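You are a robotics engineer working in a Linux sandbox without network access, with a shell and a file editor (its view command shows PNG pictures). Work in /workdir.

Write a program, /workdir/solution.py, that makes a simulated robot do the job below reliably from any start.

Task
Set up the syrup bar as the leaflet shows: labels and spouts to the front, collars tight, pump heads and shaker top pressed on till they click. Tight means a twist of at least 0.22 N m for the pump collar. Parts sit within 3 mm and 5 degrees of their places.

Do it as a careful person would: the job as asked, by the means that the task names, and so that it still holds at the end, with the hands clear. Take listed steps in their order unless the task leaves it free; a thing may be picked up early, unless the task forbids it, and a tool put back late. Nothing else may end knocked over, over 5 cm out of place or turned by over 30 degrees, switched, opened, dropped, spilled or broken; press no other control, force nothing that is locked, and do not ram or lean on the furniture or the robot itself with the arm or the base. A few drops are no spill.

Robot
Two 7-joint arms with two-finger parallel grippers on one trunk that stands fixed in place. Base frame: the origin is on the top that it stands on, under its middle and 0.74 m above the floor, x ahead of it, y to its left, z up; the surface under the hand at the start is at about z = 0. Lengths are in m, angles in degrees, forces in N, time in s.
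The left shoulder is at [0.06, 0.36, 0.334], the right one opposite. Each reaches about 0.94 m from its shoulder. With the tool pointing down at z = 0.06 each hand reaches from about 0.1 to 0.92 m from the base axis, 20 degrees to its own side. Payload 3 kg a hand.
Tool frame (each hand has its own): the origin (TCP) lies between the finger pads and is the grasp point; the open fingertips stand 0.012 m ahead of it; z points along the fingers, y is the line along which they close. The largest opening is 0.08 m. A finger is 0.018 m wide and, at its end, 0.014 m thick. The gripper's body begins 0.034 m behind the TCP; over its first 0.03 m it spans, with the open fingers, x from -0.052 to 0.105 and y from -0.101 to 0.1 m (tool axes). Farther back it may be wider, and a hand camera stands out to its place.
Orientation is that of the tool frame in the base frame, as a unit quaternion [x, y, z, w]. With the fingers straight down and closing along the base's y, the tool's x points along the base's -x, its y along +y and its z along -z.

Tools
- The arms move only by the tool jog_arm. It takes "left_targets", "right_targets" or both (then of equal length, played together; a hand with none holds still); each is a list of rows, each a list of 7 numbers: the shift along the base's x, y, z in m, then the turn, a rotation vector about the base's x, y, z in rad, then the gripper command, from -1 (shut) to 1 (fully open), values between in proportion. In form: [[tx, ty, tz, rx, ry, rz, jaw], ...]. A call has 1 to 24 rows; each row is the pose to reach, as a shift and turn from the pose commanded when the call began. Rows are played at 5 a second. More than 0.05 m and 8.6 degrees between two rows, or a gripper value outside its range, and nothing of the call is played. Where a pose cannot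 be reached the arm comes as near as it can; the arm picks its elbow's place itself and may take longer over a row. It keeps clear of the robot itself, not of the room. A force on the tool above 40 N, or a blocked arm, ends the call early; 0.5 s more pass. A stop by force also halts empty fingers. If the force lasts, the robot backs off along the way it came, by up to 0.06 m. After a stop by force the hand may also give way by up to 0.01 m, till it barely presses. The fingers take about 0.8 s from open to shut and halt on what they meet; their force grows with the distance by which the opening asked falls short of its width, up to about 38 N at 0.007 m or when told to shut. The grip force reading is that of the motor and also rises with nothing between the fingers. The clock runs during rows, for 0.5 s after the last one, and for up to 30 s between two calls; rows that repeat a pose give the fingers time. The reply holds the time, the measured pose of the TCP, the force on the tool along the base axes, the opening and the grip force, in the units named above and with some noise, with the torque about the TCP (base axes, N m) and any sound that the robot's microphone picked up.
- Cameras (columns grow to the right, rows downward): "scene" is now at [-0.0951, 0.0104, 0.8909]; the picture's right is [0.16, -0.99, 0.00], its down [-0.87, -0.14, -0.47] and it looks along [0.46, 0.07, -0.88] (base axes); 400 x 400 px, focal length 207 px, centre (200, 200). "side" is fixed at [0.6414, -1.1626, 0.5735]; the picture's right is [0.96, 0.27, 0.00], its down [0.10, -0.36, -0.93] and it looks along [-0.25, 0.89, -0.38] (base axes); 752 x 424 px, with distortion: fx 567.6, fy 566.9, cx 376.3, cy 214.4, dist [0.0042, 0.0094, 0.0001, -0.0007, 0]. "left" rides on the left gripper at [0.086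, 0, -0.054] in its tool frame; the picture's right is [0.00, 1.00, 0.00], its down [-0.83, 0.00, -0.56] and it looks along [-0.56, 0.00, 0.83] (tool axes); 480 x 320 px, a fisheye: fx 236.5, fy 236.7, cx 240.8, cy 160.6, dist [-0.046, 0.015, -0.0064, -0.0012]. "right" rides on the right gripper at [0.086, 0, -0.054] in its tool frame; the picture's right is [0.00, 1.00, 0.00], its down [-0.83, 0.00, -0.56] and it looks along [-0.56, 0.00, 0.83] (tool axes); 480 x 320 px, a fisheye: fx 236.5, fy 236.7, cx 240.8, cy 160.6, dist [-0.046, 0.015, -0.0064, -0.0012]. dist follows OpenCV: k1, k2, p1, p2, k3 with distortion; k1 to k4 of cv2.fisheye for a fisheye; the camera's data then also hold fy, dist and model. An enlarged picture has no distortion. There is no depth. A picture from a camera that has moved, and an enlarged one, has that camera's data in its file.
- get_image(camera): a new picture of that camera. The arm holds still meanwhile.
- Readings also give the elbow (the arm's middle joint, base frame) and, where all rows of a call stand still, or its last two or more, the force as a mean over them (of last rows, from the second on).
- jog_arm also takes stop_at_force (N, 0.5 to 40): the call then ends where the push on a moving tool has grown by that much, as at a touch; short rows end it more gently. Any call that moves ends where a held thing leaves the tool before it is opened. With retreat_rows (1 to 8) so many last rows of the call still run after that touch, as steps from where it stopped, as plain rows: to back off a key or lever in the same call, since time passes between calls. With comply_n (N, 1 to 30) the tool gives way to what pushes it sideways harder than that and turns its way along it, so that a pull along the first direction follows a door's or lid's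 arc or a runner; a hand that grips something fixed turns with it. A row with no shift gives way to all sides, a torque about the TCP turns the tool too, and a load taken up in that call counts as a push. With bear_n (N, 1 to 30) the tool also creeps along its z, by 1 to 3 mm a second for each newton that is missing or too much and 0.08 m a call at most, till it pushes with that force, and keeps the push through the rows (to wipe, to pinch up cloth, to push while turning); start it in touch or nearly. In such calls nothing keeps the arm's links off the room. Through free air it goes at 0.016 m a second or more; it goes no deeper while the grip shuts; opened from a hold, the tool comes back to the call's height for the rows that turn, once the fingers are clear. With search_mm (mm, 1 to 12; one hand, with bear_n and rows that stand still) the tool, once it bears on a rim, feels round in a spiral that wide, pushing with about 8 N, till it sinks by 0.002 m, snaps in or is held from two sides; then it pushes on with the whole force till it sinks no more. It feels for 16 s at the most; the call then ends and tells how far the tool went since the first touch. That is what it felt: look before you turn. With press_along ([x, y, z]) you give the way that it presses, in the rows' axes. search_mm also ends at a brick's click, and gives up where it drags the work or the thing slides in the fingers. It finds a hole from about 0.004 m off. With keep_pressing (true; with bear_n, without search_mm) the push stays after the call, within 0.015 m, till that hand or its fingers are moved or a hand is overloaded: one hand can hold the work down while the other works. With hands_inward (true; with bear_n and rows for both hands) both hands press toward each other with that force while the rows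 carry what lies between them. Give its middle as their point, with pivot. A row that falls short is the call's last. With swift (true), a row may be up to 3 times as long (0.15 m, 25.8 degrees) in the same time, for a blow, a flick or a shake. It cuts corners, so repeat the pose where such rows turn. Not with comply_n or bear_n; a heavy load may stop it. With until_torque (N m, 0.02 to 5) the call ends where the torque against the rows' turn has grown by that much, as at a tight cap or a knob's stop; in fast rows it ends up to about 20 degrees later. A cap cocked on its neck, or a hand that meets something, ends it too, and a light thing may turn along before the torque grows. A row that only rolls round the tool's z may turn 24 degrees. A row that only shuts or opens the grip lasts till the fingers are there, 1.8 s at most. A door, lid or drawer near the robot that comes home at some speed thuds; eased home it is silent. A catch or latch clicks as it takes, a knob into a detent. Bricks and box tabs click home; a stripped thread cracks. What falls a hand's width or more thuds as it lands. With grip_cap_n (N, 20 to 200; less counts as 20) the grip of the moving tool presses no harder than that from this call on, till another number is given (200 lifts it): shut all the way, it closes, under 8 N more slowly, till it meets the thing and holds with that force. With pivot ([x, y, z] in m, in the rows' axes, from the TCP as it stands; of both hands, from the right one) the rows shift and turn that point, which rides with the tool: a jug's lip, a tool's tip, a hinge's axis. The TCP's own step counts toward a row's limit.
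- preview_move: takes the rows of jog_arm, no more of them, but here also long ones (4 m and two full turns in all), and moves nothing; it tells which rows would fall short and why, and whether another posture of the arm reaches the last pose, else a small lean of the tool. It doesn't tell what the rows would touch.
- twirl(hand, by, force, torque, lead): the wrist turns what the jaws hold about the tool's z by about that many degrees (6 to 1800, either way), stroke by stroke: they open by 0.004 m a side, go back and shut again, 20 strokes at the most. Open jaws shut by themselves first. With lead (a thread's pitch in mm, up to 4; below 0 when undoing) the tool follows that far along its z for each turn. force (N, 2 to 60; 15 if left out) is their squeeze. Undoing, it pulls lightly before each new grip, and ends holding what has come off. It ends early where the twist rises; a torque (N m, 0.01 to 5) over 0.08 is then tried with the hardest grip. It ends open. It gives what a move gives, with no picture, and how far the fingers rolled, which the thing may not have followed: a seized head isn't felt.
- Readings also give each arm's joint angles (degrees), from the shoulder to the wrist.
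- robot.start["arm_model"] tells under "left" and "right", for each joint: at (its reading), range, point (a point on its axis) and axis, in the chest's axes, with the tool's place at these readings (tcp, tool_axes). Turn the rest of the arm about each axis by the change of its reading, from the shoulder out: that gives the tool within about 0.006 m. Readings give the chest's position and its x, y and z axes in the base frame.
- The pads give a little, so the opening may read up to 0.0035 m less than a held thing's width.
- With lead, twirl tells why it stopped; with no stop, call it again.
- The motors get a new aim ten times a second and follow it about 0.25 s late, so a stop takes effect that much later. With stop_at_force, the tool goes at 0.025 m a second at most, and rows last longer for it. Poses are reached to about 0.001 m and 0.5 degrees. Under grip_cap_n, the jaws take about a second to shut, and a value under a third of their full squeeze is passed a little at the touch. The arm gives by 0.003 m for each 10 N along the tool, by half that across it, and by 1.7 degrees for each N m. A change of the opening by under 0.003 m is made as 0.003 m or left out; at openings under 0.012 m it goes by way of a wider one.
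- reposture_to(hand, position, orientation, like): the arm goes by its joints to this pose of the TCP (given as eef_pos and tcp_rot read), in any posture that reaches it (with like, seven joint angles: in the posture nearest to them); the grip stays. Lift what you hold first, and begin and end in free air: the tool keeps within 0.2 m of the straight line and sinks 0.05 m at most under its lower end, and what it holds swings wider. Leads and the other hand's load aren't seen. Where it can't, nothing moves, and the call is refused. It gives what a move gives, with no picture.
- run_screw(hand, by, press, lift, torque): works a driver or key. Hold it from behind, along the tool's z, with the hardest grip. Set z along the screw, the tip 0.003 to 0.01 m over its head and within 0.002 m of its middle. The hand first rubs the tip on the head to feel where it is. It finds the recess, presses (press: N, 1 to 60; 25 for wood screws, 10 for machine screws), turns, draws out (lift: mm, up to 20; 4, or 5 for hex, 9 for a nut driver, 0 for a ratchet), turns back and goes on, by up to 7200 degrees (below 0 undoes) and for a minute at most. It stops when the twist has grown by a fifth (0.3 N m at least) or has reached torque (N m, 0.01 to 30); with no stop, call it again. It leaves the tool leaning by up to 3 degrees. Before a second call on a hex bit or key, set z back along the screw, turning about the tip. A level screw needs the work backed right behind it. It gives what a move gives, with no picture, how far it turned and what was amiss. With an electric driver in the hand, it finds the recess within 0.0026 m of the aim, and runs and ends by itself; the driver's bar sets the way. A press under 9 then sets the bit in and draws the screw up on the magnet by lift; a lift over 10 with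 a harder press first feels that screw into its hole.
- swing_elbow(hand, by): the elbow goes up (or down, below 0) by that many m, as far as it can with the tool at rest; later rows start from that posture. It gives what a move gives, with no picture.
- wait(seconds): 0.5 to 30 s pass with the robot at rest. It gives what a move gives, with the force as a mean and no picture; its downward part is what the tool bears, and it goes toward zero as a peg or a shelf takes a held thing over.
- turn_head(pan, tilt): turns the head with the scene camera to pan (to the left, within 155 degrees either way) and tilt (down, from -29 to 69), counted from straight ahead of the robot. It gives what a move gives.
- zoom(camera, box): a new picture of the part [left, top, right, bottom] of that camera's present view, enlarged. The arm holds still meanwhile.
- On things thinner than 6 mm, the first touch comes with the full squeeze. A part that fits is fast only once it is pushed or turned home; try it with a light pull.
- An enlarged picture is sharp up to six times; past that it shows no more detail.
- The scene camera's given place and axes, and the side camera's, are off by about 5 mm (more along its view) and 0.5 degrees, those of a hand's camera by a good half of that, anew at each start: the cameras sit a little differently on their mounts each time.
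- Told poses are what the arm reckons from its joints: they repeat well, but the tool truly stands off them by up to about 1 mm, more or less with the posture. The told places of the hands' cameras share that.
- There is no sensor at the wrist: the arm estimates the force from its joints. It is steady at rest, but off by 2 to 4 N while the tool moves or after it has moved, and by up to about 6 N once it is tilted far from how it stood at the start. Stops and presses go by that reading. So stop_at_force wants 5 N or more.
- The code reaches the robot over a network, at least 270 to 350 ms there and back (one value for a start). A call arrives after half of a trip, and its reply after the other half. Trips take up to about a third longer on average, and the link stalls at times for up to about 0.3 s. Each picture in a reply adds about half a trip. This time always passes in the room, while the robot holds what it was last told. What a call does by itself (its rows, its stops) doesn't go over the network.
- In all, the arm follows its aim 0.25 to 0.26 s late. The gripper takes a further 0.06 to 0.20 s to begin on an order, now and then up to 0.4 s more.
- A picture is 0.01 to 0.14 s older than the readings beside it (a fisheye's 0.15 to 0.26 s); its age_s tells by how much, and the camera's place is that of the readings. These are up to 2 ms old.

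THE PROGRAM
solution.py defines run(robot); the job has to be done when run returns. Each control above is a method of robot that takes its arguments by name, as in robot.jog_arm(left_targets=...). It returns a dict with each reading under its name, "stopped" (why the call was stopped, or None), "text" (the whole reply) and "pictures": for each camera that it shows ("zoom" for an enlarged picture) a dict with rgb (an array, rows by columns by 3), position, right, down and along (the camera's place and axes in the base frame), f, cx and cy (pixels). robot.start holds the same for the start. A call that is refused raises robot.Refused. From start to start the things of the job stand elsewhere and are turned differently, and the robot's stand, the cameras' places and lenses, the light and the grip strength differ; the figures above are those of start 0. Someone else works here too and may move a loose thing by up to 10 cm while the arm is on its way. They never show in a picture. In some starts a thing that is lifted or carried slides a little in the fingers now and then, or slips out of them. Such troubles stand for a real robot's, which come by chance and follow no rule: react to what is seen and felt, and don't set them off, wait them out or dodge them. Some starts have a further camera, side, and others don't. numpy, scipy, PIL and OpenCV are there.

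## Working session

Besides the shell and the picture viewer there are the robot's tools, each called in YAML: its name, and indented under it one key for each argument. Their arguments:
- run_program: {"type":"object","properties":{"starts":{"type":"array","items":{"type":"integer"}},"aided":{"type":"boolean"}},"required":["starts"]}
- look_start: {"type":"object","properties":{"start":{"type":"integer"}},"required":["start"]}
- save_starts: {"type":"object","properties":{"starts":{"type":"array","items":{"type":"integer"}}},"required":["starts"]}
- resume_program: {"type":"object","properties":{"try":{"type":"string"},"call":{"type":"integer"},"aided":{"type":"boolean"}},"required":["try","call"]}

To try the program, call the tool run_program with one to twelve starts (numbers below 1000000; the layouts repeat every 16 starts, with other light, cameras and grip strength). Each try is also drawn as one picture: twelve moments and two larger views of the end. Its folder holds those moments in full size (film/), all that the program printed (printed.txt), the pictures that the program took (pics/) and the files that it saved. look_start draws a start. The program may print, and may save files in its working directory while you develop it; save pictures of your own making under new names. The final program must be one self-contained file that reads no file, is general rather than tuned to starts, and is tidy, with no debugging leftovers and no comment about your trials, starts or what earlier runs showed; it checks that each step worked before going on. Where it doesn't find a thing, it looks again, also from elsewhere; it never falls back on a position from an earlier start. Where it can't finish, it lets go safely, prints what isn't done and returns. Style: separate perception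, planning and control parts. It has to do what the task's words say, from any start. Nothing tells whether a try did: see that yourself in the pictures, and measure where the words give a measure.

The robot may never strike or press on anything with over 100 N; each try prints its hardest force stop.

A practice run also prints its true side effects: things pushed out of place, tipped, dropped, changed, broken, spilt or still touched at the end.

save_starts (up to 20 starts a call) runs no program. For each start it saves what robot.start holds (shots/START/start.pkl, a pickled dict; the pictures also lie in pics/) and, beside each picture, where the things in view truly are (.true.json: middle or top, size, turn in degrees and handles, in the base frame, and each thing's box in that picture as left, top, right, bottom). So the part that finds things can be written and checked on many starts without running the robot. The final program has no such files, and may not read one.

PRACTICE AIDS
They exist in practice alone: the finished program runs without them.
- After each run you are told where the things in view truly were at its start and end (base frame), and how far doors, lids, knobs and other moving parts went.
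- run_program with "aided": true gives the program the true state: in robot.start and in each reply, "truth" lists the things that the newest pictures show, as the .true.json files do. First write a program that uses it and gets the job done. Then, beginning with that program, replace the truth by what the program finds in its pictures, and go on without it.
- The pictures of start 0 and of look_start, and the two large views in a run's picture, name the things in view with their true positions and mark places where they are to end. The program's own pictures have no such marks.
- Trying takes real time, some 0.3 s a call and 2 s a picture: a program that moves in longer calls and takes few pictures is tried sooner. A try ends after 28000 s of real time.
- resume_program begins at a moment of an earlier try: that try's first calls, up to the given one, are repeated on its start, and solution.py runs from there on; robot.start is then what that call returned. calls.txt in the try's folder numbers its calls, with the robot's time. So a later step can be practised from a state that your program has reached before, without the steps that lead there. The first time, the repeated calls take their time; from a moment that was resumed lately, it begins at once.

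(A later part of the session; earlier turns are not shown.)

run_program:
  starts: [218,219,220,221,222,223,224,225,226,227]
  aided: true

```text
start 218: the program ran to its end; ended at 1641 s after 698 calls; force stops 0; side effects: none; picture: runs/044_start218/film.png
truly, at the start (base frame, m): syrup stand middle [0.458, 0.037, 0.022], turned -92.0 degrees; drip trough middle [0.259, 0.094, 0.01], turned -105.0 degrees; cake batter syrup flask middle [0.512, 0.362, 0.068], turned 174.0 degrees; pump middle [0.532, -0.244, 0.084], turned -119.0 degrees; chocolate syrup flask middle [0.079, 0.177, 0.068], turned -5.0 degrees; pump middle [0.507, -0.29, 0.084], turned -119.0 degrees; raspberry syrup flask middle [0.231, 0.532, 0.068], turned -90.0 degrees; pump middle [0.482, -0.335, 0.084], turned -119.0 degrees; mint syrup flask middle [0.416, 0.416, 0.068], turned -146.0 degrees; pump middle [0.456, -0.381, 0.084], turned -119.0 degrees; sprinkle shaker middle [0.447, 0.499, 0.034], turned 43.0 degrees; pump collar middle [0.25, -0.192, 0.009], turned -105.0 degrees; pump head middle [0.335, -0.135, 0.011], turned -3.0 degrees; pump collar middle [0.16, -0.136, 0.009], turned -84.0 degrees; pump head middle [0.33, -0.265, 0.011], turned 8.0 degrees; pump collar middle [0.121, -0.248, 0.009], turned 109.0 degrees
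truly, at the end (base frame, m): syrup stand middle [0.458, 0.037, 0.022], turned -92.0 degrees; drip trough middle [0.427, 0.076, 0.026], turned -92.0 degrees; cake batter syrup flask middle [0.489, 0.189, 0.084], turned -91.0 degrees; pump middle [0.489, 0.188, 0.113], turned -92.0 degrees; chocolate syrup flask middle [0.487, 0.113, 0.084], turned -91.0 degrees; pump middle [0.487, 0.113, 0.113], turned -91.0 degrees; raspberry syrup flask middle [0.484, 0.037, 0.084], turned -93.0 degrees; pump middle [0.484, 0.037, 0.113], turned -92.0 degrees; mint syrup flask middle [0.481, -0.039, 0.084], turned -91.0 degrees; pump middle [0.481, -0.039, 0.113], turned -91.0 degrees; sprinkle shaker middle [0.477, -0.115, 0.05], turned 10.0 degrees; pump collar middle [0.489, 0.189, 0.147], turned -90.0 degrees; pump head middle [0.466, 0.114, 0.191], turned -92.0 degrees; pump collar middle [0.487, 0.113, 0.147], turned -36.0 degrees; pump head middle [0.463, 0.038, 0.191], turned -92.0 degrees; pump collar middle [0.481, -0.039, 0.147], turned 154.0 degrees
The syrup bar is set up.

start 219: the program ran to its end; ended at 1397 s after 578 calls; force stops 0; side effects: none; picture: runs/044_start219/film.png
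truly, at the start (base frame, m): syrup stand middle [0.397, -0.128, 0.022], turned -90.0 degrees; drip trough middle [0.213, -0.107, 0.01], turned -85.0 degrees; cake batter syrup flask middle [0.448, 0.121, 0.068], turned 172.0 degrees; pump middle [0.47, -0.422, 0.084], turned -88.0 degrees; chocolate syrup flask middle [0.498, 0.208, 0.068], turned -7.0 degrees; pump middle [0.473, -0.474, 0.084], turned -88.0 degrees; raspberry syrup flask middle [0.044, 0.152, 0.068], turned 91.0 degrees; pump middle [0.475, -0.526, 0.084], turned -88.0 degrees; mint syrup flask middle [0.122, -0.082, 0.068], turned 25.0 degrees; pump middle [0.477, -0.578, 0.084], turned -88.0 degrees; sprinkle shaker middle [0.337, 0.173, 0.034], turned -111.0 degrees; pump collar middle [0.217, -0.366, 0.009], turned -93.0 degrees; pump head middle [0.381, -0.379, 0.011], turned -10.0 degrees; pump collar middle [0.316, -0.378, 0.009], turned -162.0 degrees; pump head middle [0.328, -0.512, 0.011], turned 85.0 degrees; pump collar middle [0.226, -0.482, 0.009], turned -87.0 degrees
truly, at the end (base frame, m): syrup stand middle [0.397, -0.128, 0.022], turned -90.0 degrees; drip trough middle [0.364, -0.091, 0.026], turned -90.0 degrees; cake batter syrup flask middle [0.423, 0.024, 0.084], turned -91.0 degrees; pump middle [0.423, 0.024, 0.113], turned -62.0 degrees; chocolate syrup flask middle [0.422, -0.053, 0.084], turned -92.0 degrees; pump middle [0.423, -0.052, 0.113], turned -32.0 degrees; raspberry syrup flask middle [0.423, -0.128, 0.084], turned -91.0 degrees; pump middle [0.423, -0.128, 0.113], turned -31.0 degrees; mint syrup flask middle [0.423, -0.204, 0.084], turned -91.0 degrees; pump middle [0.423, -0.204, 0.113], turned -32.0 degrees; sprinkle shaker middle [0.423, -0.28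, 0.05], turned -171.0 degrees; pump collar middle [0.423, -0.128, 0.147], turned -134.0 degrees; pump head middle [0.402, -0.052, 0.191], turned -91.0 degrees; pump collar middle [0.423, 0.024, 0.147], turned -115.0 degrees; pump head middle [0.402, -0.127, 0.191], turned -91.0 degrees; pump collar middle [0.423, -0.204, 0.147], turned -9.0 degrees
The syrup bar is set up.

start 220: the program ran to its end; ended at 1277 s after 533 calls; force stops 0; side effects: none; picture: runs/044_start220/film.png
truly, at the start (base frame, m): syrup stand middle [0.39, -0.14, 0.022], turned -90.0 degrees; drip trough middle [0.175, -0.146, 0.01], turned 44.0 degrees; cake batter syrup flask middle [0.547, 0.181, 0.068], turned 68.0 degrees; pump middle [0.505, -0.444, 0.084], turned -95.0 degrees; chocolate syrup flask middle [0.436, 0.274, 0.068], turned -55.0 degrees; pump middle [0.501, -0.496, 0.084], turned -95.0 degrees; raspberry syrup flask middle [0.505, -0.106, 0.068], turned 75.0 degrees; pump middle [0.496, -0.548, 0.084], turned -95.0 degrees; mint syrup flask middle [0.443, 0.139, 0.068], turned 55.0 degrees; pump middle [0.492, -0.599, 0.084], turned -95.0 degrees; sprinkle shaker middle [0.275, 0.286, 0.034], turned -85.0 degrees; pump collar middle [0.274, -0.32, 0.009], turned -93.0 degrees; pump head middle [0.413, -0.393, 0.011], turned 10.0 degrees; pump collar middle [0.27, -0.397, 0.009], turned -84.0 degrees; pump head middle [0.313, -0.476, 0.011], turned -2.0 degrees; pump collar middle [0.185, -0.504, 0.009], turned -89.0 degrees
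truly, at the end (base frame, m): syrup stand middle [0.39, -0.14, 0.022], turned -90.0 degrees; drip trough middle [0.357, -0.102, 0.026], turned 90.0 degrees; cake batter syrup flask middle [0.416, 0.012, 0.084], turned -90.0 degrees; pump middle [0.416, 0.012, 0.113], turned -61.0 degrees; chocolate syrup flask middle [0.415, -0.064, 0.084], turned -91.0 degrees; pump middle [0.414, -0.064, 0.113], turned -63.0 degrees; raspberry syrup flask middle [0.415, -0.14, 0.084], turned -89.0 degrees; pump middle [0.415, -0.14, 0.113], turned -21.0 degrees; mint syrup flask middle [0.416, -0.215, 0.084], turned -89.0 degrees; pump middle [0.416, -0.215, 0.113], turned -59.0 degrees; sprinkle shaker middle [0.416, -0.292, 0.05], turned -85.0 degrees; pump collar middle [0.416, 0.012, 0.147], turned -107.0 degrees; pump head middle [0.394, -0.064, 0.191], turned -90.0 degrees; pump collar middle [0.415, -0.064, 0.147], turned 21.0 degrees; pump head middle [0.395, -0.14, 0.191], turned -90.0 degrees; pump collar middle [0.416, -0.215, 0.147], turned 21.0 degrees
The syrup bar is set up.

start 221: the program ran to its end; ended at 1600 s after 668 calls; force stops 0; side effects: none; picture: runs/044_start221/film.png
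truly, at the start (base frame, m): syrup stand middle [0.384, -0.144, 0.022], turned -90.0 degrees; drip trough middle [0.244, -0.102, 0.01], turned 84.0 degrees; cake batter syrup flask middle [0.426, 0.194, 0.068], turned -33.0 degrees; pump middle [0.438, -0.415, 0.084], turned -88.0 degrees; chocolate syrup flask middle [0.052, 0.162, 0.068], turned 31.0 degrees; pump middle [0.44, -0.467, 0.084], turned -88.0 degrees; raspberry syrup flask middle [0.519, 0.207, 0.068], turned -117.0 degrees; pump middle [0.442, -0.519, 0.084], turned -88.0 degrees; mint syrup flask middle [0.502, -0.087, 0.068], turned -129.0 degrees; pump middle [0.444, -0.571, 0.084], turned -88.0 degrees; sprinkle shaker middle [0.406, 0.3, 0.034], turned -60.0 degrees; pump collar middle [0.225, -0.385, 0.009], turned -102.0 degrees; pump head middle [0.346, -0.401, 0.011], turned -26.0 degrees; pump collar middle [0.162, -0.431, 0.009], turned -101.0 degrees; pump head middle [0.334, -0.495, 0.011], turned -4.0 degrees; pump collar middle [0.232, -0.477, 0.009], turned -113.0 degrees
truly, at the end (base frame, m): syrup stand middle [0.384, -0.144, 0.022], turned -90.0 degrees; drip trough middle [0.35, -0.106, 0.026], turned 90.0 degrees; cake batter syrup flask middle [0.409, 0.009, 0.084], turned -89.0 degrees; pump middle [0.409, 0.009, 0.113], turned -61.0 degrees; chocolate syrup flask middle [0.409, -0.068, 0.084], turned -89.0 degrees; pump middle [0.41, -0.067, 0.113], turned -59.0 degrees; raspberry syrup flask middle [0.409, -0.144, 0.084], turned -89.0 degrees; pump middle [0.409, -0.144, 0.113], turned -29.0 degrees; mint syrup flask middle [0.409, -0.221, 0.084], turned -90.0 degrees; pump middle [0.409, -0.221, 0.113], turned -29.0 degrees; sprinkle shaker middle [0.41, -0.297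, 0.05], turned -90.0 degrees; pump collar middle [0.409, 0.009, 0.147], turned 127.0 degrees; pump head middle [0.389, -0.068, 0.191], turned -88.0 degrees; pump collar middle [0.409, -0.221, 0.147], turned 65.0 degrees; pump head middle [0.389, -0.145, 0.191], turned -89.0 degrees; pump collar middle [0.409, -0.068, 0.147], turned 1.0 degrees
The syrup bar is set up.

start 222: the program ran to its end; ended at 1534 s after 619 calls; force stops 0; side effects: none; picture: runs/044_start222/film.png
truly, at the start (base frame, m): syrup stand middle [0.378, -0.075, 0.022], turned -90.0 degrees; drip trough middle [0.251, -0.058, 0.01], turned -88.0 degrees; cake batter syrup flask middle [0.495, -0.035, 0.068], turned 30.0 degrees; pump middle [0.443, -0.345, 0.084], turned -96.0 degrees; chocolate syrup flask middle [0.492, 0.285, 0.068], turned 163.0 degrees; pump middle [0.437, -0.397, 0.084], turned -96.0 degrees; raspberry syrup flask middle [0.432, 0.184, 0.068], turned 113.0 degrees; pump middle [0.432, -0.448, 0.084], turned -96.0 degrees; mint syrup flask middle [0.165, 0.008, 0.068], turned -1.0 degrees; pump middle [0.426, -0.5, 0.084], turned -96.0 degrees; sprinkle shaker middle [0.332, 0.301, 0.034], turned -86.0 degrees; pump collar middle [0.275, -0.254, 0.009], turned -105.0 degrees; pump head middle [0.334, -0.321, 0.011], turned 1.0 degrees; pump collar middle [0.272, -0.408, 0.009], turned -68.0 degrees; pump head middle [0.204, -0.397, 0.011], turned -7.0 degrees; pump collar middle [0.234, -0.495, 0.009], turned -83.0 degrees
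truly, at the end (base frame, m): syrup stand middle [0.378, -0.075, 0.022], turned -90.0 degrees; drip trough middle [0.345, -0.038, 0.026], turned -90.0 degrees; cake batter syrup flask middle [0.404, 0.076, 0.084], turned -89.0 degrees; pump middle [0.404, 0.077, 0.113], turned -89.0 degrees; chocolate syrup flask middle [0.405, 0.0, 0.084], turned -90.0 degrees; pump middle [0.405, 0.0, 0.113], turned -57.0 degrees; raspberry syrup flask middle [0.404, -0.075, 0.084], turned -90.0 degrees; pump middle [0.404, -0.075, 0.113], turned -60.0 degrees; mint syrup flask middle [0.404, -0.152, 0.084], turned -89.0 degrees; pump middle [0.404, -0.152, 0.113], turned -61.0 degrees; sprinkle shaker middle [0.402, -0.227, 0.05], turned -117.0 degrees; pump collar middle [0.404, 0.076, 0.147], turned -26.0 degrees; pump head middle [0.384, -0.001, 0.191], turned -89.0 degrees; pump collar middle [0.404, -0.075, 0.147], turned -139.0 degrees; pump head middle [0.383, -0.151, 0.191], turned -91.0 degrees; pump collar middle [0.404, -0.152, 0.147], turned -4.0 degrees
The syrup bar is set up.

start 223: the program ran to its end; ended at 1576 s after 586 calls; force stops 0; side effects: none; picture: runs/044_start223/film.png
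truly, at the start (base frame, m): syrup stand middle [0.407, 0.092, 0.022], turned -82.0 degrees; drip trough middle [0.275, 0.081, 0.01], turned -93.0 degrees; cake batter syrup flask middle [0.62, 0.497, 0.068], turned 163.0 degrees; pump middle [0.528, -0.222, 0.084], turned -87.0 degrees; chocolate syrup flask middle [0.145, 0.198, 0.068], turned 92.0 degrees; pump middle [0.53, -0.273, 0.084], turned -87.0 degrees; raspberry syrup flask middle [0.354, 0.567, 0.068], turned -9.0 degrees; pump middle [0.532, -0.325, 0.084], turned -87.0 degrees; mint syrup flask middle [0.461, 0.391, 0.068], turned 84.0 degrees; pump middle [0.535, -0.377, 0.084], turned -87.0 degrees; sprinkle shaker middle [0.341, 0.388, 0.034], turned -135.0 degrees; pump collar middle [0.245, -0.128, 0.009], turned -78.0 degrees; pump head middle [0.345, -0.184, 0.011], turned 6.0 degrees; pump collar middle [0.247, -0.202, 0.009], turned -101.0 degrees; pump head middle [0.435, -0.285, 0.011], turned -47.0 degrees; pump collar middle [0.185, -0.278, 0.009], turned -93.0 degrees
truly, at the end (base frame, m): syrup stand middle [0.407, 0.092, 0.022], turned -82.0 degrees; drip trough middle [0.369, 0.125, 0.026], turned -82.0 degrees; cake batter syrup flask middle [0.41, 0.246, 0.084], turned -82.0 degrees; pump middle [0.41, 0.246, 0.113], turned 36.0 degrees; chocolate syrup flask middle [0.421, 0.171, 0.084], turned -81.0 degrees; pump middle [0.421, 0.17, 0.113], turned -21.0 degrees; raspberry syrup flask middle [0.432, 0.096, 0.084], turned -82.0 degrees; pump middle [0.432, 0.096, 0.113], turned -52.0 degrees; mint syrup flask middle [0.443, 0.021, 0.084], turned -81.0 degrees; pump middle [0.443, 0.021, 0.113], turned -53.0 degrees; sprinkle shaker middle [0.453, -0.055, 0.05], turned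 -67.0 degrees; pump collar middle [0.41, 0.246, 0.147], turned -53.0 degrees; pump head middle [0.4, 0.168, 0.191], turned -82.0 degrees; pump collar middle [0.421, 0.171, 0.147], turned -13.0 degrees; pump head middle [0.412, 0.093, 0.191], turned -81.0 degrees; pump collar middle [0.443, 0.021, 0.147], turned -6.0 degrees
The syrup bar is set up.

start 224: the program ran to its end; ended at 1849 s after 591 calls; force stops 0; side effects: none; picture: runs/044_start224/film.png
truly, at the start (base frame, m): syrup stand middle [0.432, 0.036, 0.022], turned -90.0 degrees; drip trough middle [0.323, 0.049, 0.01], turned -90.0 degrees; cake batter syrup flask middle [0.605, 0.294, 0.068], turned 87.0 degrees; pump middle [0.488, -0.254, 0.084], turned -92.0 degrees; chocolate syrup flask middle [0.335, 0.304, 0.068], turned 155.0 degrees; pump middle [0.486, -0.306, 0.084], turned -92.0 degrees; raspberry syrup flask middle [0.313, 0.541, 0.068], turned 54.0 degrees; pump middle [0.485, -0.358, 0.084], turned -92.0 degrees; mint syrup flask middle [0.101, 0.201, 0.068], turned -18.0 degrees; pump middle [0.483, -0.41, 0.084], turned -92.0 degrees; sprinkle shaker middle [0.418, 0.443, 0.034], turned -180.0 degrees; pump collar middle [0.208, -0.178, 0.009], turned -122.0 degrees; pump head middle [0.353, -0.217, 0.011], turned -10.0 degrees; pump collar middle [0.258, -0.303, 0.009], turned -68.0 degrees; pump head middle [0.384, -0.378, 0.011], turned 140.0 degrees; pump collar middle [0.179, -0.299, 0.009], turned -75.0 degrees
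truly, at the end (base frame, m): syrup stand middle [0.432, 0.036, 0.022], turned -90.0 degrees; drip trough middle [0.399, 0.074, 0.026], turned -90.0 degrees; cake batter syrup flask middle [0.458, 0.188, 0.084], turned -92.0 degrees; pump middle [0.458, 0.188, 0.113], turned -62.0 degrees; chocolate syrup flask middle [0.457, 0.111, 0.084], turned -90.0 degrees; pump middle [0.456, 0.111, 0.113], turned -30.0 degrees; raspberry syrup flask middle [0.457, 0.036, 0.084], turned -91.0 degrees; pump middle [0.456, 0.036, 0.113], turned -33.0 degrees; mint syrup flask middle [0.457, -0.04, 0.084], turned -91.0 degrees; pump middle [0.457, -0.04, 0.113], turned -63.0 degrees; sprinkle shaker middle [0.456, -0.117, 0.05], turned -1.0 degrees; pump collar middle [0.458, 0.188, 0.147], turned -46.0 degrees; pump head middle [0.436, 0.036, 0.191], turned -90.0 degrees; pump collar middle [0.457, 0.111, 0.147], turned 12.0 degrees; pump head middle [0.436, -0.04, 0.191], turned -91.0 degrees; pump collar middle [0.457, 0.036, 0.147], turned -30.0 degrees
Not done, or not confirmed: collar of the mint flask.

start 225: the program ran to its end; ended at 1608 s after 628 calls; force stops 0; side effects: none; picture: runs/044_start225/film.png
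truly, at the start (base frame, m): syrup stand middle [0.387, -0.157, 0.022], turned -89.0 degrees; drip trough middle [0.269, -0.099, 0.01], turned -87.0 degrees; cake batter syrup flask middle [0.112, 0.227, 0.068], turned -179.0 degrees; pump middle [0.536, -0.434, 0.084], turned -119.0 degrees; chocolate syrup flask middle [0.483, 0.3, 0.068], turned 25.0 degrees; pump middle [0.511, -0.479, 0.084], turned -119.0 degrees; raspberry syrup flask middle [0.478, 0.112, 0.068], turned -178.0 degrees; pump middle [0.486, -0.525, 0.084], turned -119.0 degrees; mint syrup flask middle [0.19, -0.003, 0.068], turned -14.0 degrees; pump middle [0.461, -0.571, 0.084], turned -119.0 degrees; sprinkle shaker middle [0.234, 0.3, 0.034], turned 130.0 degrees; pump collar middle [0.19, -0.337, 0.009], turned -99.0 degrees; pump head middle [0.335, -0.4, 0.011], turned 70.0 degrees; pump collar middle [0.242, -0.42, 0.009], turned -69.0 degrees; pump head middle [0.365, -0.509, 0.011], turned 27.0 degrees; pump collar middle [0.17, -0.524, 0.009], turned 147.0 degrees
truly, at the end (base frame, m): syrup stand middle [0.387, -0.157, 0.022], turned -89.0 degrees; drip trough middle [0.354, -0.12, 0.026], turned -89.0 degrees; cake batter syrup flask middle [0.41, -0.004, 0.084], turned -90.0 degrees; pump middle [0.409, -0.004, 0.113], turned -90.0 degrees; chocolate syrup flask middle [0.412, -0.08, 0.084], turned -89.0 degrees; pump middle [0.412, -0.08, 0.113], turned -59.0 degrees; raspberry syrup flask middle [0.413, -0.156, 0.084], turned -88.0 degrees; pump middle [0.413, -0.156, 0.113], turned -59.0 degrees; mint syrup flask middle [0.415, -0.231, 0.084], turned -88.0 degrees; pump middle [0.415, -0.232, 0.113], turned -89.0 degrees; sprinkle shaker middle [0.417, -0.308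, 0.05], turned 101.0 degrees; pump collar middle [0.415, -0.231, 0.147], turned -139.0 degrees; pump head middle [0.392, -0.157, 0.191], turned -89.0 degrees; pump collar middle [0.412, -0.08, 0.147], turned 10.0 degrees; pump head middle [0.394, -0.232, 0.191], turned -89.0 degrees; pump collar middle [0.413, -0.156, 0.147], turned -157.0 degrees
The syrup bar is set up.

start 226: the program ran to its end; ended at 1400 s after 561 calls; force stops 0; side effects: none; picture: runs/044_start226/film.png
truly, at the start (base frame, m): syrup stand middle [0.397, 0.147, 0.022], turned -90.0 degrees; drip trough middle [0.231, 0.184, 0.01], turned -83.0 degrees; cake batter syrup flask middle [0.55, 0.5, 0.068], turned 56.0 degrees; pump middle [0.496, -0.153, 0.084], turned -100.0 degrees; chocolate syrup flask middle [0.218, 0.638, 0.068], turned -21.0 degrees; pump middle [0.487, -0.204, 0.084], turned -100.0 degrees; raspberry syrup flask middle [0.457, 0.556, 0.068], turned 134.0 degrees; pump middle [0.479, -0.255, 0.084], turned -100.0 degrees; mint syrup flask middle [0.384, 0.417, 0.068], turned 37.0 degrees; pump middle [0.47, -0.307, 0.084], turned -100.0 degrees; sprinkle shaker middle [0.335, 0.574, 0.034], turned -115.0 degrees; pump collar middle [0.198, -0.012, 0.009], turned -179.0 degrees; pump head middle [0.364, -0.109, 0.011], turned 97.0 degrees; pump collar middle [0.185, -0.143, 0.009], turned -108.0 degrees; pump head middle [0.366, -0.196, 0.011], turned -7.0 degrees; pump collar middle [0.26, -0.16, 0.009], turned -89.0 degrees
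truly, at the end (base frame, m): syrup stand middle [0.397, 0.147, 0.022], turned -90.0 degrees; drip trough middle [0.363, 0.185, 0.026], turned -90.0 degrees; cake batter syrup flask middle [0.421, 0.3, 0.084], turned -89.0 degrees; pump middle [0.421, 0.3, 0.113], turned -119.0 degrees; chocolate syrup flask middle [0.423, 0.224, 0.084], turned -90.0 degrees; pump middle [0.423, 0.224, 0.113], turned -89.0 degrees; raspberry syrup flask middle [0.423, 0.148, 0.084], turned -90.0 degrees; pump middle [0.423, 0.149, 0.113], turned -57.0 degrees; mint syrup flask middle [0.423, 0.071, 0.084], turned -89.0 degrees; pump middle [0.423, 0.071, 0.113], turned -29.0 degrees; sprinkle shaker middle [0.424, -0.005, 0.05], turned -174.0 degrees; pump collar middle [0.421, 0.3, 0.147], turned -158.0 degrees; pump head middle [0.402, 0.224, 0.191], turned -90.0 degrees; pump collar middle [0.423, 0.148, 0.147], turned -91.0 degrees; pump head middle [0.403, 0.149, 0.191], turned -90.0 degrees; pump collar middle [0.423, 0.224, 0.147], turned -11.0 degrees
The syrup bar is set up.

start 227: the program ran to its end; ended at 1468 s after 586 calls; force stops 0; side effects: none; picture: runs/044_start227/film.png
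truly, at the start (base frame, m): syrup stand middle [0.392, -0.154, 0.022], turned 90.0 degrees; drip trough middle [0.24, -0.112, 0.01], turned -93.0 degrees; cake batter syrup flask middle [0.362, 0.198, 0.068], turned -29.0 degrees; pump middle [0.49, -0.406, 0.084], turned -95.0 degrees; chocolate syrup flask middle [0.118, -0.083, 0.068], turned 83.0 degrees; pump middle [0.486, -0.458, 0.084], turned -95.0 degrees; raspberry syrup flask middle [0.466, 0.236, 0.068], turned 20.0 degrees; pump middle [0.481, -0.51, 0.084], turned -95.0 degrees; mint syrup flask middle [0.133, 0.005, 0.068], turned 171.0 degrees; pump middle [0.477, -0.562, 0.084], turned -95.0 degrees; sprinkle shaker middle [0.366, 0.34, 0.034], turned -82.0 degrees; pump collar middle [0.28, -0.384, 0.009], turned -101.0 degrees; pump head middle [0.403, -0.448, 0.011], turned -7.0 degrees; pump collar middle [0.188, -0.458, 0.009], turned -57.0 degrees; pump head middle [0.333, -0.483, 0.011], turned -121.0 degrees; pump collar middle [0.208, -0.534, 0.009], turned -98.0 degrees
truly, at the end (base frame, m): syrup stand middle [0.392, -0.154, 0.022], turned 90.0 degrees; drip trough middle [0.426, -0.191, 0.026], turned -89.0 degrees; cake batter syrup flask middle [0.367, -0.305, 0.084], turned 91.0 degrees; pump middle [0.367, -0.305, 0.113], turned -87.0 degrees; chocolate syrup flask middle [0.368, -0.23, 0.084], turned 90.0 degrees; pump middle [0.368, -0.23, 0.113], turned -54.0 degrees; raspberry syrup flask middle [0.366, -0.154, 0.084], turned 90.0 degrees; pump middle [0.366, -0.153, 0.113], turned -60.0 degrees; mint syrup flask middle [0.366, -0.078, 0.084], turned 89.0 degrees; pump middle [0.366, -0.078, 0.113], turned -31.0 degrees; sprinkle shaker middle [0.365, -0.002, 0.05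], turned 128.0 degrees; pump collar middle [0.367, -0.305, 0.147], turned -55.0 degrees; pump head middle [0.387, -0.078, 0.191], turned 90.0 degrees; pump collar middle [0.366, -0.154, 0.147], turned 48.0 degrees; pump head middle [0.388, -0.305, 0.191], turned 91.0 degrees; pump collar middle [0.366, -0.078, 0.147], turned 40.0 degrees
The syrup bar is set up.
```

```bash
cd /workdir; python3 dev/chk.py 044; grep -h '!!' runs/044_start*/log.txt | cut -c1-160 | sort | uniq -c | sort -rn | head -30; grep -n twirl runs/044_start224/log.txt | cut -c1-420
```

```text
218 1640s worst 1.4mm 1deg snaps 5 tight 4 thuds 0 spiral 0 | drip trough: the hand did not get through x2; collar of the mint flask: the pump collar is not where it was; head of the mint flask: the arm stopped on its way: stopped (right hand): the held thing left the tool; the commanded pose is now the measured one; The syrup bar is set up. 
219 1396s worst 1.2mm 2deg snaps 5 tight 4 thuds 0 spiral 0 | drip trough: the drip trough is not where it was; The syrup bar is set up. 
220 1276s worst 1.5mm 1deg snaps 5 tight 4 thuds 0 spiral 0 | The syrup bar is set up. 
221 1598s worst 1.2mm 2deg snaps 5 tight 4 thuds 0 spiral 0 | collar of the cake batter flask: the pump collar is not where it was; The syrup bar is set up. 
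222 1533s worst 2.3mm 1deg snaps 5 tight 4 thuds 0 spiral 0 | collar of the cake batter flask: the pump collar is not where it was; The syrup bar is set up. 
223 1575s worst 1.5mm 1deg snaps 5 tight 4 thuds 0 spiral 0 | mint flask: the hand did not get through; collar of the mint flask: the pump collar is not where it was; The syrup bar is set up. 
224 1848s worst 1.8mm 2deg snaps 5 tight 3 thuds 0 spiral 0 | shaker top: the shaker top is not where it was; Not done, or not confirmed: collar of the mint flask. 
225 1607s worst 2.0mm 1deg snaps 5 tight 4 thuds 0 spiral 0 | collar of the raspberry flask: the pump collar is not where it was; The syrup bar is set up. 
226 1399s worst 2.3mm 1deg snaps 5 tight 4 thuds 0 spiral 0 | The syrup bar is set up. 
227 1466s worst 1.6mm 1deg snaps 5 tight 4 thuds 0 spiral 1 | The syrup bar is set up. 
      9 !! The syrup bar is set up.
      2 !! drip trough: the hand did not get through
      2 !! collar of the mint flask: the pump collar is not where it was
      2 !! collar of the cake batter flask: the pump collar is not where it was
      1 !! shaker top: the shaker top is not where it was
      1 !! mint flask: the hand did not get through
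      1 !! head of the mint flask: the arm stopped on its way: stopped (right hand): the held thing left the tool; the commanded pose is now the measured one
      1 !! drip trough: the drip trough is not where it was
      1 !! collar of the raspberry flask: the pump collar is not where it was
      1 !! Not done, or not confirmed: collar of the mint flask.
439:#295 twirl {'by': 900, 'force': 22, 'torque': 0.4, 'lead': 3.2} l  t 655.6 p [0.4578, 0.188, 0.1611] F [0.3, 2.3, -0.9] T [-0.21, -0.04, -0.16] w 0.0556 0.0  fingers rolled: 770.0 | strokes: 7 | stopped: the twist at the wrist rose to the torque asked for
467:#316 twirl {'by': 900, 'force': 22, 'torque': 0.4, 'lead': 3.2} l  t 756.0 p [0.4578, 0.1112, 0.1594] F [1.0, 1.8, -0.9] T [-0.24, 0.08, -0.28] w 0.055 0.1  fingers rolled: 738.0 | strokes: 7 | stopped: the twist at the wrist rose to the torque asked for
520:#358 twirl {'by': 900, 'force': 22, 'torque': 0.4, 'lead': 3.2} l  t 892.2 p [0.4574, 0.0365, 0.1609] F [-0.5, 0.9, -1.9] T [-0.25, -0.1, -0.18] w 0.0546 0.1  fingers rolled: 900.0 | strokes: 6
522:#360 twirl {'by': 900, 'force': 22, 'torque': 0.4, 'lead': 0.6} l  t 964.1 p [0.4577, 0.036, 0.1604] F [-0.4, 1.4, -1.8] T [-0.01, -0.11, -0.05] w 0.0556 0.1  fingers rolled: 900.0 | strokes: 6
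524:#362 twirl {'by': 900, 'force': 22, 'torque': 0.4, 'lead': 0.6} l  t 1025.0 p [0.4572, 0.0362, 0.1625] F [0.1, 0.5, -1.3] T [-0.06, 0.08, -0.08] w 0.0563 0.1  fingers rolled: 780.0 | strokes: 5
526:#364 twirl {'by': 900, 'force': 22, 'torque': 0.4, 'lead': 0.6} l  t 1090.5 p [0.4573, 0.036, 0.1628] F [-1.3, 1.7, -1.5] T [-0.04, -0.11, -0.11] w 0.0559 0.0  fingers rolled: 613.0 | strokes: 6 | stopped: the twist at the wrist rose to the torque asked for
577:#405 twirl {'by': 900, 'force': 22, 'torque': 0.4, 'lead': 3.2} l  t 1224.1 p [0.4562, -0.0393, 0.1599] F [-2.6, 0.8, -2.1] T [0.18, -0.14, -0.15] w 0.0552 0.1  fingers rolled: 900.0 | strokes: 6
579:#407 twirl {'by': 900, 'force': 22, 'torque': 0.4, 'lead': 0.6} l  t 1295.7 p [0.457, -0.0398, 0.1632] F [-0.8, 1.8, -0.4] T [-0.08, -0.05, -0.24] w 0.0552 0.1  fingers rolled: 900.0 | strokes: 6
581:#409 twirl {'by': 900, 'force': 22, 'torque': 0.4, 'lead': 0.6} l  t 1366.4 p [0.4556, -0.0388, 0.1635] F [-0.3, 1.3, -2.4] T [0.12, -0.03, -0.26] w 0.0552 0.1  fingers rolled: 900.0 | strokes: 6
583:#411 twirl {'by': 900, 'force': 22, 'torque': 0.4, 'lead': 0.6} l  t 1438.3 p [0.4562, -0.0391, 0.1649] F [0.1, 1.2, -2.1] T [0.11, 0.15, -0.31] w 0.0563 0.0  fingers rolled: 900.0 | strokes: 6
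585:#413 twirl {'by': 900, 'force': 22, 'torque': 0.4, 'lead': 0.6} l  t 1500.1 p [0.4575, -0.0397, 0.1639] F [-1.0, 0.5, -1.9] T [0.08, -0.03, -0.22] w 0.0554 0.2  fingers rolled: 750.0 | strokes: 5
```

```bash
cd /workdir; sed -n 500,592p runs/044_start224/log.txt | cut -c1-260; ls runs/044_start224; grep -n twirl runs/044_start224/calls.txt | head -20
```

```text
#342 jog_arm  l d=[0. 0. 0.] j=0.35 n=1 t 808.2 p [0.2793, -0.0003, 0.0846] F [1.1, 0.3, -1.4] T [0.03, 0.06, -0.26] w 0.0538 0.1  
#343 zoom {'camera': 'left', 'box': [182, 96, 293, 208]}
   #343 measure pump collar 0.78 105 moved [ 0.6 -0.2  0.2] 0.0 ERR [ 0.3 -0.2 -0.3] yaw 0.0 tilt 0.0/0
#344 jog_arm  l d=[  0.6  -0.2 -20. ] j=0.35 n=2 t 810.2 p [0.2798, -0.0, 0.0654] F [1.4, 0.9, -1.2] T [0.01, 0.12, 0.05] w 0.0538 0.1  
#345 jog_arm {'stop_at_force': 10} l d=[  0.  -0. -50.] j=0.35 n=3 t 813.0 p [0.2805, -0.0001, 0.0146] F [0.7, 1.5, -1.3] T [-0.19, 0.06, -0.08] w 0.0538 0.0  
#346 zoom {'camera': 'left', 'box': [171, 183, 298, 298]}
   #346 measure pump collar 0.84 104 moved [ 0.1 -0.2  0.2] 0.2 ERR [ 0.4 -0.4 -0.3] yaw -0.0 tilt 0.0/0
#347 jog_arm  l d=[0. 0. 0.] j=-1.00 n=1 t 815.6 p [0.2804, -0.0001, 0.0146] F [0.6, 1.4, -1.4] T [-0.14, 0.01, -0.05] w 0.0359 29.3  
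#348 jog_arm  l d=[ 0.  0. 40.] j=-1.00 n=3 t 817.1 p [0.2803, -0.0001, 0.0545] F [0.1, 2.0, -2.3] T [-0.13, 0.13, -0.19] w 0.0359 29.8  
#349 reposture_to  l  t 819.1 p [0.2801, -0.0003, 0.1146] F [-0.3, 0.2, -2.1] T [0.07, -0.09, -0.06] w 0.0359 30.1 q [35.8, 5.0, 21.9, 152.2, -4.7, 23.2, 2.0] dq 0 
#350 reposture_to  l  t 821.3 p [0.4567, 0.0375, 0.3718] F [0.8, 1.3, -3.0] T [-0.11, 0.18, -0.22] w 0.0359 29.9 q [25.7, -8.0, 12.9, 121.6, 1.9, 66.3, 7.5] dq 2 
#351 reposture_to  l  t 822.8 p [0.4568, 0.0372, 0.2408] F [-0.5, 1.4, -1.2] T [-0.14, -0.11, -0.11] w 0.0359 29.5 q [25.5, 0.7, 13.6, 132.2, -0.2, 47.1, 9.1] dq 1 
#352 zoom {'camera': 'left', 'box': [168, 114, 300, 300]}
   #352 in hand 0.79 104 [ 0.2 -0.1 -0.2] [0. 0. 0.] ERR [ 0.6 -0.1 -0.1] yaw 0.0 tilt 0.0/0 | before ERR [ 0.9 -0.1 -0.3] yaw 0.0 tilt 0.0/0
   #352 measure pump 0.68 173 moved [-0.2 -0.8  0.1] -0.0 ERR [-0.2  0.3  0.1] yaw 0.0 tilt 0.0/0
#353 jog_arm  l d=[ 0.  -0.8 -0.2] j=-1.00 n=1 t 825.0 p [0.457, 0.0362, 0.2408] F [-0.3, 1.3, -1.0] T [-0.11, 0.05, -0.13] w 0.0359 29.9  
#354 jog_arm {'stop_at_force': 8} l d=[  0.   0. -57.] j=-1.00 n=3 t 828.1 p [0.4572, 0.0367, 0.1838] F [0.7, 1.7, -1.4] T [0.01, -0.05, -0.03] w 0.0357 30.0  
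#355 jog_arm {'stop_at_force': 7} l d=[  0.    0.  -38.1] j=-1.00 n=20 t 832.2 p [0.4572, 0.0367, 0.1597] F [0.8, 2.0, -1.1] T [-0.22, 0.11, -0.04] w 0.0357 29.2  stopped in row 16 (left hand): the force on the tool changed by as much as was asked; the command
#356 jog_arm  l d=[0. 0. 0.] j=0.35 n=1 t 833.4 p [0.4572, 0.0367, 0.1596] F [0.9, 1.4, -1.3] T [-0.18, 0.12, -0.06] w 0.0538 0.1  
#357 jog_arm {'stop_at_force': 8} l d=[0.  0.  7.4] j=0.35 n=1 t 834.5 p [0.4568, 0.0368, 0.1665] F [-0.3, 1.1, -2.0] T [-0.13, 0.07, -0.27] w 0.0538 0.2  
#358 twirl {'by': 900, 'force': 22, 'torque': 0.4, 'lead': 3.2} l  t 892.2 p [0.4574, 0.0365, 0.1609] F [-0.5, 0.9, -1.9] T [-0.25, -0.1, -0.18] w 0.0546 0.1  fingers rolled: 900.0 | strokes: 6
#359 jog_arm {'stop_at_force': 8} l d=[ 0.   0.  -0.4] j=0.36 n=1 t 893.2 p [0.4574, 0.0363, 0.16] F [-0.7, 0.6, -1.4] T [-0.19, -0.18, -0.16] w 0.0546 0.0  
#360 twirl {'by': 900, 'force': 22, 'torque': 0.4, 'lead': 0.6} l  t 964.1 p [0.4577, 0.036, 0.1604] F [-0.4, 1.4, -1.8] T [-0.01, -0.11, -0.05] w 0.0556 0.1  fingers rolled: 900.0 | strokes: 6
#361 jog_arm {'stop_at_force': 8} l d=[0.  0.  0.1] j=0.39 n=1 t 965.2 p [0.4577, 0.036, 0.1604] F [-0.3, 1.3, -1.8] T [0.0, -0.13, -0.06] w 0.0556 0.0  
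#362 twirl {'by': 900, 'force': 22, 'torque': 0.4, 'lead': 0.6} l  t 1025.0 p [0.4572, 0.0362, 0.1625] F [0.1, 0.5, -1.3] T [-0.06, 0.08, -0.08] w 0.0563 0.1  fingers rolled: 780.0 | strokes: 5
#363 jog_arm {'stop_at_force': 8} l d=[ 0.  0. -2.] j=0.41 n=1 t 1026.0 p [0.4571, 0.0365, 0.1607] F [-0.1, 0.5, -1.3] T [-0.05, 0.06, -0.21] w 0.0563 0.0  
#364 twirl {'by': 900, 'force': 22, 'torque': 0.4, 'lead': 0.6} l  t 1090.5 p [0.4573, 0.036, 0.1628] F [-1.3, 1.7, -1.5] T [-0.04, -0.11, -0.11] w 0.0559 0.0  fingers rolled: 613.0 | strokes: 6 | stopped: the twist at the wrist rose to the torque asked for
#365 jog_arm  l d=[-1.5 -0.5 70. ] j=0.40 n=4 t 1092.2 p [0.4552, 0.0361, 0.2335] F [0.2, 1.3, -2.0] T [0.06, 0.09, -0.31] w 0.0559 0.1  
   done collar of the raspberry flask [('raspberry s', [0.457, 0.036, 0.084], -92.0, 0), ('pump', [0.457, 0.036, 0.113], -33.0, 0), ('pump collar', [0.457, 0.036, 0.147], -31.0, 0)]
== collar of the mint flask
CHECKPOINT 365  cpu 145 real 1031
#366 reposture_to  l  t 1100.4 p [0.4552, 0.0358, 0.2939] F [-0.8, 0.6, -2.0] T [0.13, 0.02, -0.18] w 0.0559 0.0 q [-5.8, -5.8, 44.8, 129.5, 3.6, 53.9, -133.7] dq 1 
#367 reposture_to  l  t 1106.5 p [0.2407, -0.3589, 0.0671] F [0.7, 1.6, -4.7] T [-0.04, 0.22, -0.23] w 0.0559 0.2 q [35.5, 66.4, 44.9, 81.9, 6.9, 41.7, 82.6] dq 2 
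#368 jog_arm  l d=[0. 0. 0.] j=0.35 n=1 t 1107.6 p [0.2409, -0.3589, 0.0674] F [0.6, 1.5, -4.5] T [-0.04, 0.23, -0.23] w 0.0559 0.0  
#369 zoom {'camera': 'left', 'box': [184, 106, 293, 214]}
   #369 measure pump collar 0.78 88 moved [0.6 0.9 0. ] 0.0 
#370 jog_arm  l d=[-11.6  -6.1 -14.1] j=0.35 n=1 t 1109.3 p [0.2289, -0.364, 0.0527] F [0.8, 2.2, -4.4] T [-0.04, 0.2, -0.13] w 0.0559 0.1  
#371 jog_arm {'stop_at_force': 10} l d=[-30.6 -17.7 -35.4] j=0.35 n=3 t 1112.2 p [0.1983, -0.3818, 0.0174] F [0.4, 1.1, -3.2] T [0.06, 0.08, -0.19] w 0.0559 0.0  
#372 zoom {'camera': 'left', 'box': [173, 196, 296, 313]}
   #372 measure pump collar 0.81 85 moved [ 0.1 -0.   0.1] 0.0 
#373 jog_arm  l d=[-0.1 -0.3  0.3] j=0.35 n=1 t 1113.9 p [0.198, -0.3823, 0.0179] F [0.1, 1.0, -3.7] T [0.08, 0.13, -0.17] w 0.0559 0.0  
#374 jog_arm  l d=[0. 0. 0.] j=-1.00 n=1 t 1115.2 p [0.1983, -0.3826, 0.0181] F [0.1, 1.2, -2.9] T [-0.04, 0.16, -0.22] w 0.0359 29.8  
#375 jog_arm  l d=[ 0.  0. 40.] j=-1.00 n=3 t 1116.7 p [0.1983, -0.3823, 0.0579] F [0.3, 1.2, -2.7] T [0.07, 0.06, -0.29] w 0.0359 30.0  
#376 reposture_to  l  t 1119.3 p [0.2525, -0.2435, 0.2036] F [0.5, 3.2, -2.5] T [0.03, 0.01, -0.08] w 0.0359 29.9 q [27.2, 45.8, 44.8, 89.1, 10.7, 75.9, 61.8] dq 0 
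#377 reposture_to  l  t 1122.5 p [0.2802, -0.0004, 0.1181] F [-2.4, -0.7, -1.6] T [0.35, -0.16, -0.31] w 0.0359 29.8 q [60.7, 18.7, 10.7, 130.5, -37.8, 70.7, -22.6] dq 1 
#378 reposture_to  l  t 1123.8 p [0.2797, 0.0002, 0.0578] F [-1.9, -0.8, -1.4] T [0.3, -0.19, -0.35] w 0.0359 30.3 q [60.9, 27.3, 9.7, 128.6, -41.2, 65.8, -17.6] dq 2 
#379 zoom {'camera': 'left', 'box': [171, 195, 298, 315]}
   #379 in hand 0.84 85 [-0.9  0.5 -0.8] [ 0.  -0.   0.2]  | before 
#380 jog_arm  l d=[0.2 1.3 0.1] j=-1.00 n=1 t 1125.7 p [0.2802, 0.001, 0.0577] F [-1.8, -1.9, -0.7] T [0.45, -0.09, -0.22] w 0.0359 29.9  
#381 jog_arm {'stop_at_force': 8} l d=[  0.   0. -28.] j=-1.00 n=2 t 1127.7 p [0.2805, 0.0018, 0.0304] F [-1.8, -0.7, -1.0] T [0.3, -0.29, -0.22] w 0.0359 30.0  
#382 jog_arm {'stop_at_force': 7} l d=[  0.    0.  -19.6] j=-1.00 n=10 t 1130.2 p [0.2799, 0.0007, 0.0183] F [-1.1, -0.4, -0.8] T [0.34, -0.08, -0.32] w 0.0359 29.9  stopped in row 9 (left hand): the force on the tool changed by as much as was asked; the comma
#383 jog_arm  l d=[0. 0. 0.] j=0.35 n=1 t 1131.5 p [0.28, 0.0018, 0.0182] F [-1.1, -0.1, -1.2] T [0.33, -0.15, -0.33] w 0.054 0.0  
#384 jog_arm  l d=[-24.9 -43.1  49.2] j=0.35 n=4 t 1133.1 p [0.2555, -0.0419, 0.0678] F [-2.0, 0.1, -1.5] T [0.3, -0.14, -0.35] w 0.054 0.0  
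#385 reposture_to  l  t 1137.1 p [0.2795, -0.0007, 0.1451] F [-1.1, 1.0, -1.8] T [-0.03, -0.16, -0.3] w 0.054 0.1 q [46.0, -0.6, 12.8, 152.3, 0.1, 28.2, -1.4] dq 1 
#386 reposture_to  l  t 1138.5 p [0.2797, -0.0008, 0.0855] F [0.0, 1.1, -1.8] T [-0.04, 0.1, -0.09] w 0.054 0.1 q [46.1, 10.1, 11.3, 151.7, -6.7, 18.5, 3.4] dq 1 
#387 jog_arm  l d=[0. 0. 0.] j=0.35 n=1 t 1139.5 p [0.2796, -0.0006, 0.0853] F [0.0, 1.1, -1.8] T [-0.04, 0.09, -0.09] w 0.054 0.1  
#388 zoom {'camera': 'left', 'box': [181, 96, 292, 208]}
   #388 measure pump collar 0.76 104 moved [-0.2  1.6  0.1] -0.1 
#389 jog_arm  l d=[ -0.2   1.6 -20. ] j=0.35 n=2 t 1141.5 p [0.2786, 0.0011, 0.0649] F [-0.2, 1.7, -1.8] T [-0.06, 0.2, -0.22] w 0.054 0.0  
#390 jog_arm {'stop_at_force': 10} l d=[  0.  -0. -50.] j=0.35 n=3 t 1144.3 p [0.2794, 0.0013, 0.0148] F [-0.5, 1.5, -2.5] T [0.03, 0.06, -0.08] w 0.054 0.0  
#391 zoom {'camera': 'left', 'box': [171, 183, 298, 298]}
   #391 measure pump collar 0.85 104 moved [ 0.1 -0.1  0.2] 0.2 
#392 jog_arm  l d=[0. 0. 0.] j=-1.00 n=1 t 1146.4 p [0.2794, 0.0013, 0.015] F [-0.3, 1.6, -2.6] T [0.02, 0.08, -0.07] w 0.0359 29.6  
#393 jog_arm  l d=[ 0.  0. 40.] j=-1.00 n=3 t 1147.9 p [0.2791, 0.0016, 0.0547] F [-0.8, 1.7, -1.7] T [-0.19, -0.18, -0.25] w 0.0359 30.2  
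#394 reposture_to  l  t 1150.0 p [0.2778, 0.0015, 0.114] F [-1.0, 0.2, -3.4] T [0.07, -0.01, -0.13] w 0.0359 30.3 q [44.0, 4.5, 14.1, 152.7, -3.2, 22.9, 0.9] dq 0 
#395 reposture_to  l  t 1152.2 p [0.458, -0.0389, 0.3715] F [0.1, 1.2, -2.9] T [0.02, 0.06, -0.19] w 0.0359 30.5 q [35.8, 1.2, 9.4, 111.2, -0.6, 67.6, -14.6] dq 2 
#396 reposture_to  l  t 1153.7 p [0.4577, -0.0392, 0.2417] F [-1.1, 1.3, -1.2] T [0.01, -0.14, -0.12] w 0.0359 30.2 q [35.6, 8.8, 9.8, 121.7, -2.4, 49.6, -13.3] dq 2 
#397 zoom {'camera': 'left', 'box': [169, 113, 300, 300]}
   #397 in hand 0.8 101 [ 0.3 -0.2  0.9] [0. 0. 0.]  | before 
   #397 measure pump 0.56 173 moved [-0.3 -0.9 -0. ] 0.0 ERR [ 0.2  0.4 -0. ] yaw 0.0 tilt 0.0/0
#398 jog_arm  l d=[ 0.  -1.   0.9] j=-1.00 n=1 t 1155.9 p [0.4578, -0.0403, 0.2418] F [-0.9, 1.6, -1.4] T [-0.07, -0.08, -0.15] w 0.0359 29.9  
#399 jog_arm {'stop_at_force': 8} l d=[  0.   0. -57.] j=-1.00 n=3 t 1159.0 p [0.4571, -0.0403, 0.1851] F [-1.2, 0.4, -2.0] T [0.14, 0.03, -0.17] w 0.0359 30.2  
#400 jog_arm  l d=[0.3 0.  0. ] j=-1.00 n=1 t 1160.1 p [0.4583, -0.0405, 0.1854] F [-1.5, 0.5, -2.3] T [0.08, 0.03, -0.09] w 0.0359 30.4  
#401 jog_arm  l d=[-0.4  0.1 -0.1] j=-1.00 n=1 t 1161.1 p [0.4573, -0.0403, 0.1852] F [-1.2, 0.8, -2.2] T [-0.05, 0.01, -0.15] w 0.0359 30.0  
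#402 jog_arm {'stop_at_force': 7} l d=[  0.    0.  -38.2] j=-1.00 n=20 t 1165.2 p [0.4578, -0.0401, 0.16] F [-1.4, 0.8, -1.1] T [-0.15, -0.14, -0.18] w 0.0359 30.3  stopped in row 16 (left hand): the force on the tool changed by as much as was asked; the comma
#403 jog_arm  l d=[0. 0. 0.] j=0.35 n=1 t 1166.6 p [0.457, -0.04, 0.1601] F [-1.4, 0.7, -1.6] T [-0.13, -0.13, -0.21] w 0.054 0.1  
#404 jog_arm {'stop_at_force': 8} l d=[0.  0.  6.9] j=0.35 n=1 t 1167.8 p [0.457, -0.0399, 0.167] F [-1.9, 0.5, -1.9] T [0.07, -0.22, -0.23] w 0.054 0.0  
#405 twirl {'by': 900, 'force': 22, 'torque': 0.4, 'lead': 3.2} l  t 1224.1 p [0.4562, -0.0393, 0.1599] F [-2.6, 0.8, -2.1] T [0.18, -0.14, -0.15] w 0.0552 0.1  fingers rolled: 900.0 | strokes: 6
#406 jog_arm {'stop_at_force': 8} l d=[0.  0.  0.6] j=0.38 n=1 t 1225.1 p [0.4562, -0.0393, 0.1599] F [-2.5, 0.7, -2.2] T [0.19, -0.11, -0.13] w 0.0552 0.1  
#407 twirl {'by': 900, 'force': 22, 'torque': 0.4, 'lead': 0.6} l  t 1295.7 p [0.457, -0.0398, 0.1632] F [-0.8, 1.8, -0.4] T [-0.08, -0.05, -0.24] w 0.0552 0.1  fingers rolled: 900.0 | strokes: 6
#408 jog_arm {'stop_at_force': 8} l d=[ 0.   0.  -2.7] j=0.38 n=1 t 1296.8 p [0.4571, -0.0394, 0.1604] F [-1.7, 2.0, 0.2] T [-0.08, -0.01, -0.19] w 0.0552 0.1  
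#409 twirl {'by': 900, 'force': 22, 'torque': 0.4, 'lead': 0.6} l  t 1366.4 p [0.4556, -0.0388, 0.1635] F [-0.3, 1.3, -2.4] T [0.12, -0.03, -0.26] w 0.0552 0.1  fingers rolled: 900.0 | strokes: 6
#410 jog_arm {'stop_at_force': 8} l d=[ 0.  0. -3.] j=0.38 n=1 t 1367.4 p [0.4556, -0.039, 0.1606] F [-0.9, 1.6, -1.5] T [-0.06, 0.0, -0.04] w 0.0552 0.2  
#411 twirl {'by': 900, 'force': 22, 'torque': 0.4, 'lead': 0.6} l  t 1438.3 p [0.4562, -0.0391, 0.1649] F [0.1, 1.2, -2.1] T [0.11, 0.15, -0.31] w 0.0563 0.0  fingers rolled: 900.0 | strokes: 6
#412 jog_arm {'stop_at_force': 8} l d=[ 0.   0.  -4.4] j=0.41 n=1 t 1439.3 p [0.4561, -0.0391, 0.1608] F [-0.3, 1.2, -2.3] T [0.15, 0.1, -0.04] w 0.0563 0.0  
#413 twirl {'by': 900, 'force': 22, 'torque': 0.4, 'lead': 0.6} l  t 1500.1 p [0.4575, -0.0397, 0.1639] F [-1.0, 0.5, -1.9] T [0.08, -0.03, -0.22] w 0.0554 0.2  fingers rolled: 750.0 | strokes: 5
#414 jog_arm  l d=[-1.7 -0.3 70. ] j=0.39 n=4 t 1501.8 p [0.455, -0.0397, 0.2331] F [-2.2, 0.7, -1.9] T [0.0, 0.03, -0.26] w 0.0554 0.0  
   done collar of the mint flask [('mint syrup ', [0.457, -0.04, 0.084], -93.0, 0), ('pump', [0.456, -0.04, 0.113], -64.0, 0)]
== head of the cake batter flask
CHECKPOINT 414  cpu 157 real 1321
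#415 reposture_to  l  t 1510.2 p [0.3892, 0.2063, 0.8425] F [-0.4, -0.3, -3.7] T [0.09, 0.03, -0.16] w 0.0554 0.1 q [22.2, -10.0, 1.9, 49.9, 0.8, 120.1, -0.4] dq 3 
#416 reposture_to  r  t 1512.6 p [0.4317, 0.1697, 0.4215] F [0.6, 1.2, -1.2] T [-0.2, 0.09, 0.1] w 0.0302 0.0 q [35.1, 13.2, 22.8, 90.6, -6.8, 72.1, 14.4] dq 0 
#417 reposture_to  r  t 1514.5 p [0.2418, 0.2249, 0.0842] F [0.8, -0.4, -0.8] T [-0.05, 0.03, 0.13] w 0.0302 0.0 q [51.1, 34.3, 22.0, 112.5, -20.9, 36.9, 18.4] dq 0 
calls.txt
cp_100.pkl
cp_126.pkl
cp_154.pkl
cp_184.pkl
cp_207.pkl
cp_232.pkl
cp_255.pkl
cp_274.pkl
cp_296.pkl
cp_317.pkl
cp_365.pkl
cp_39.pkl
cp_414.pkl
cp_444.pkl
cp_468.pkl
cp_495.pkl
cp_523.pkl
cp_546.pkl
cp_580.pkl
cp_582.pkl
cp_584.pkl
cp_586.pkl
cp_75.pkl
end.pkl
end.png
film
film.png
fits.pkl
log.txt
pics
pics.pkl
printed.txt
solution.py
295:295 655.6 s twirl
316:316 756.0 s twirl
358:358 892.2 s twirl
360:360 964.1 s twirl
362:362 1025.0 s twirl
364:364 1090.5 s twirl
405:405 1224.1 s twirl
407:407 1295.7 s twirl
409:409 1366.4 s twirl
411:411 1438.3 s twirl
413:413 1500.1 s twirl
```

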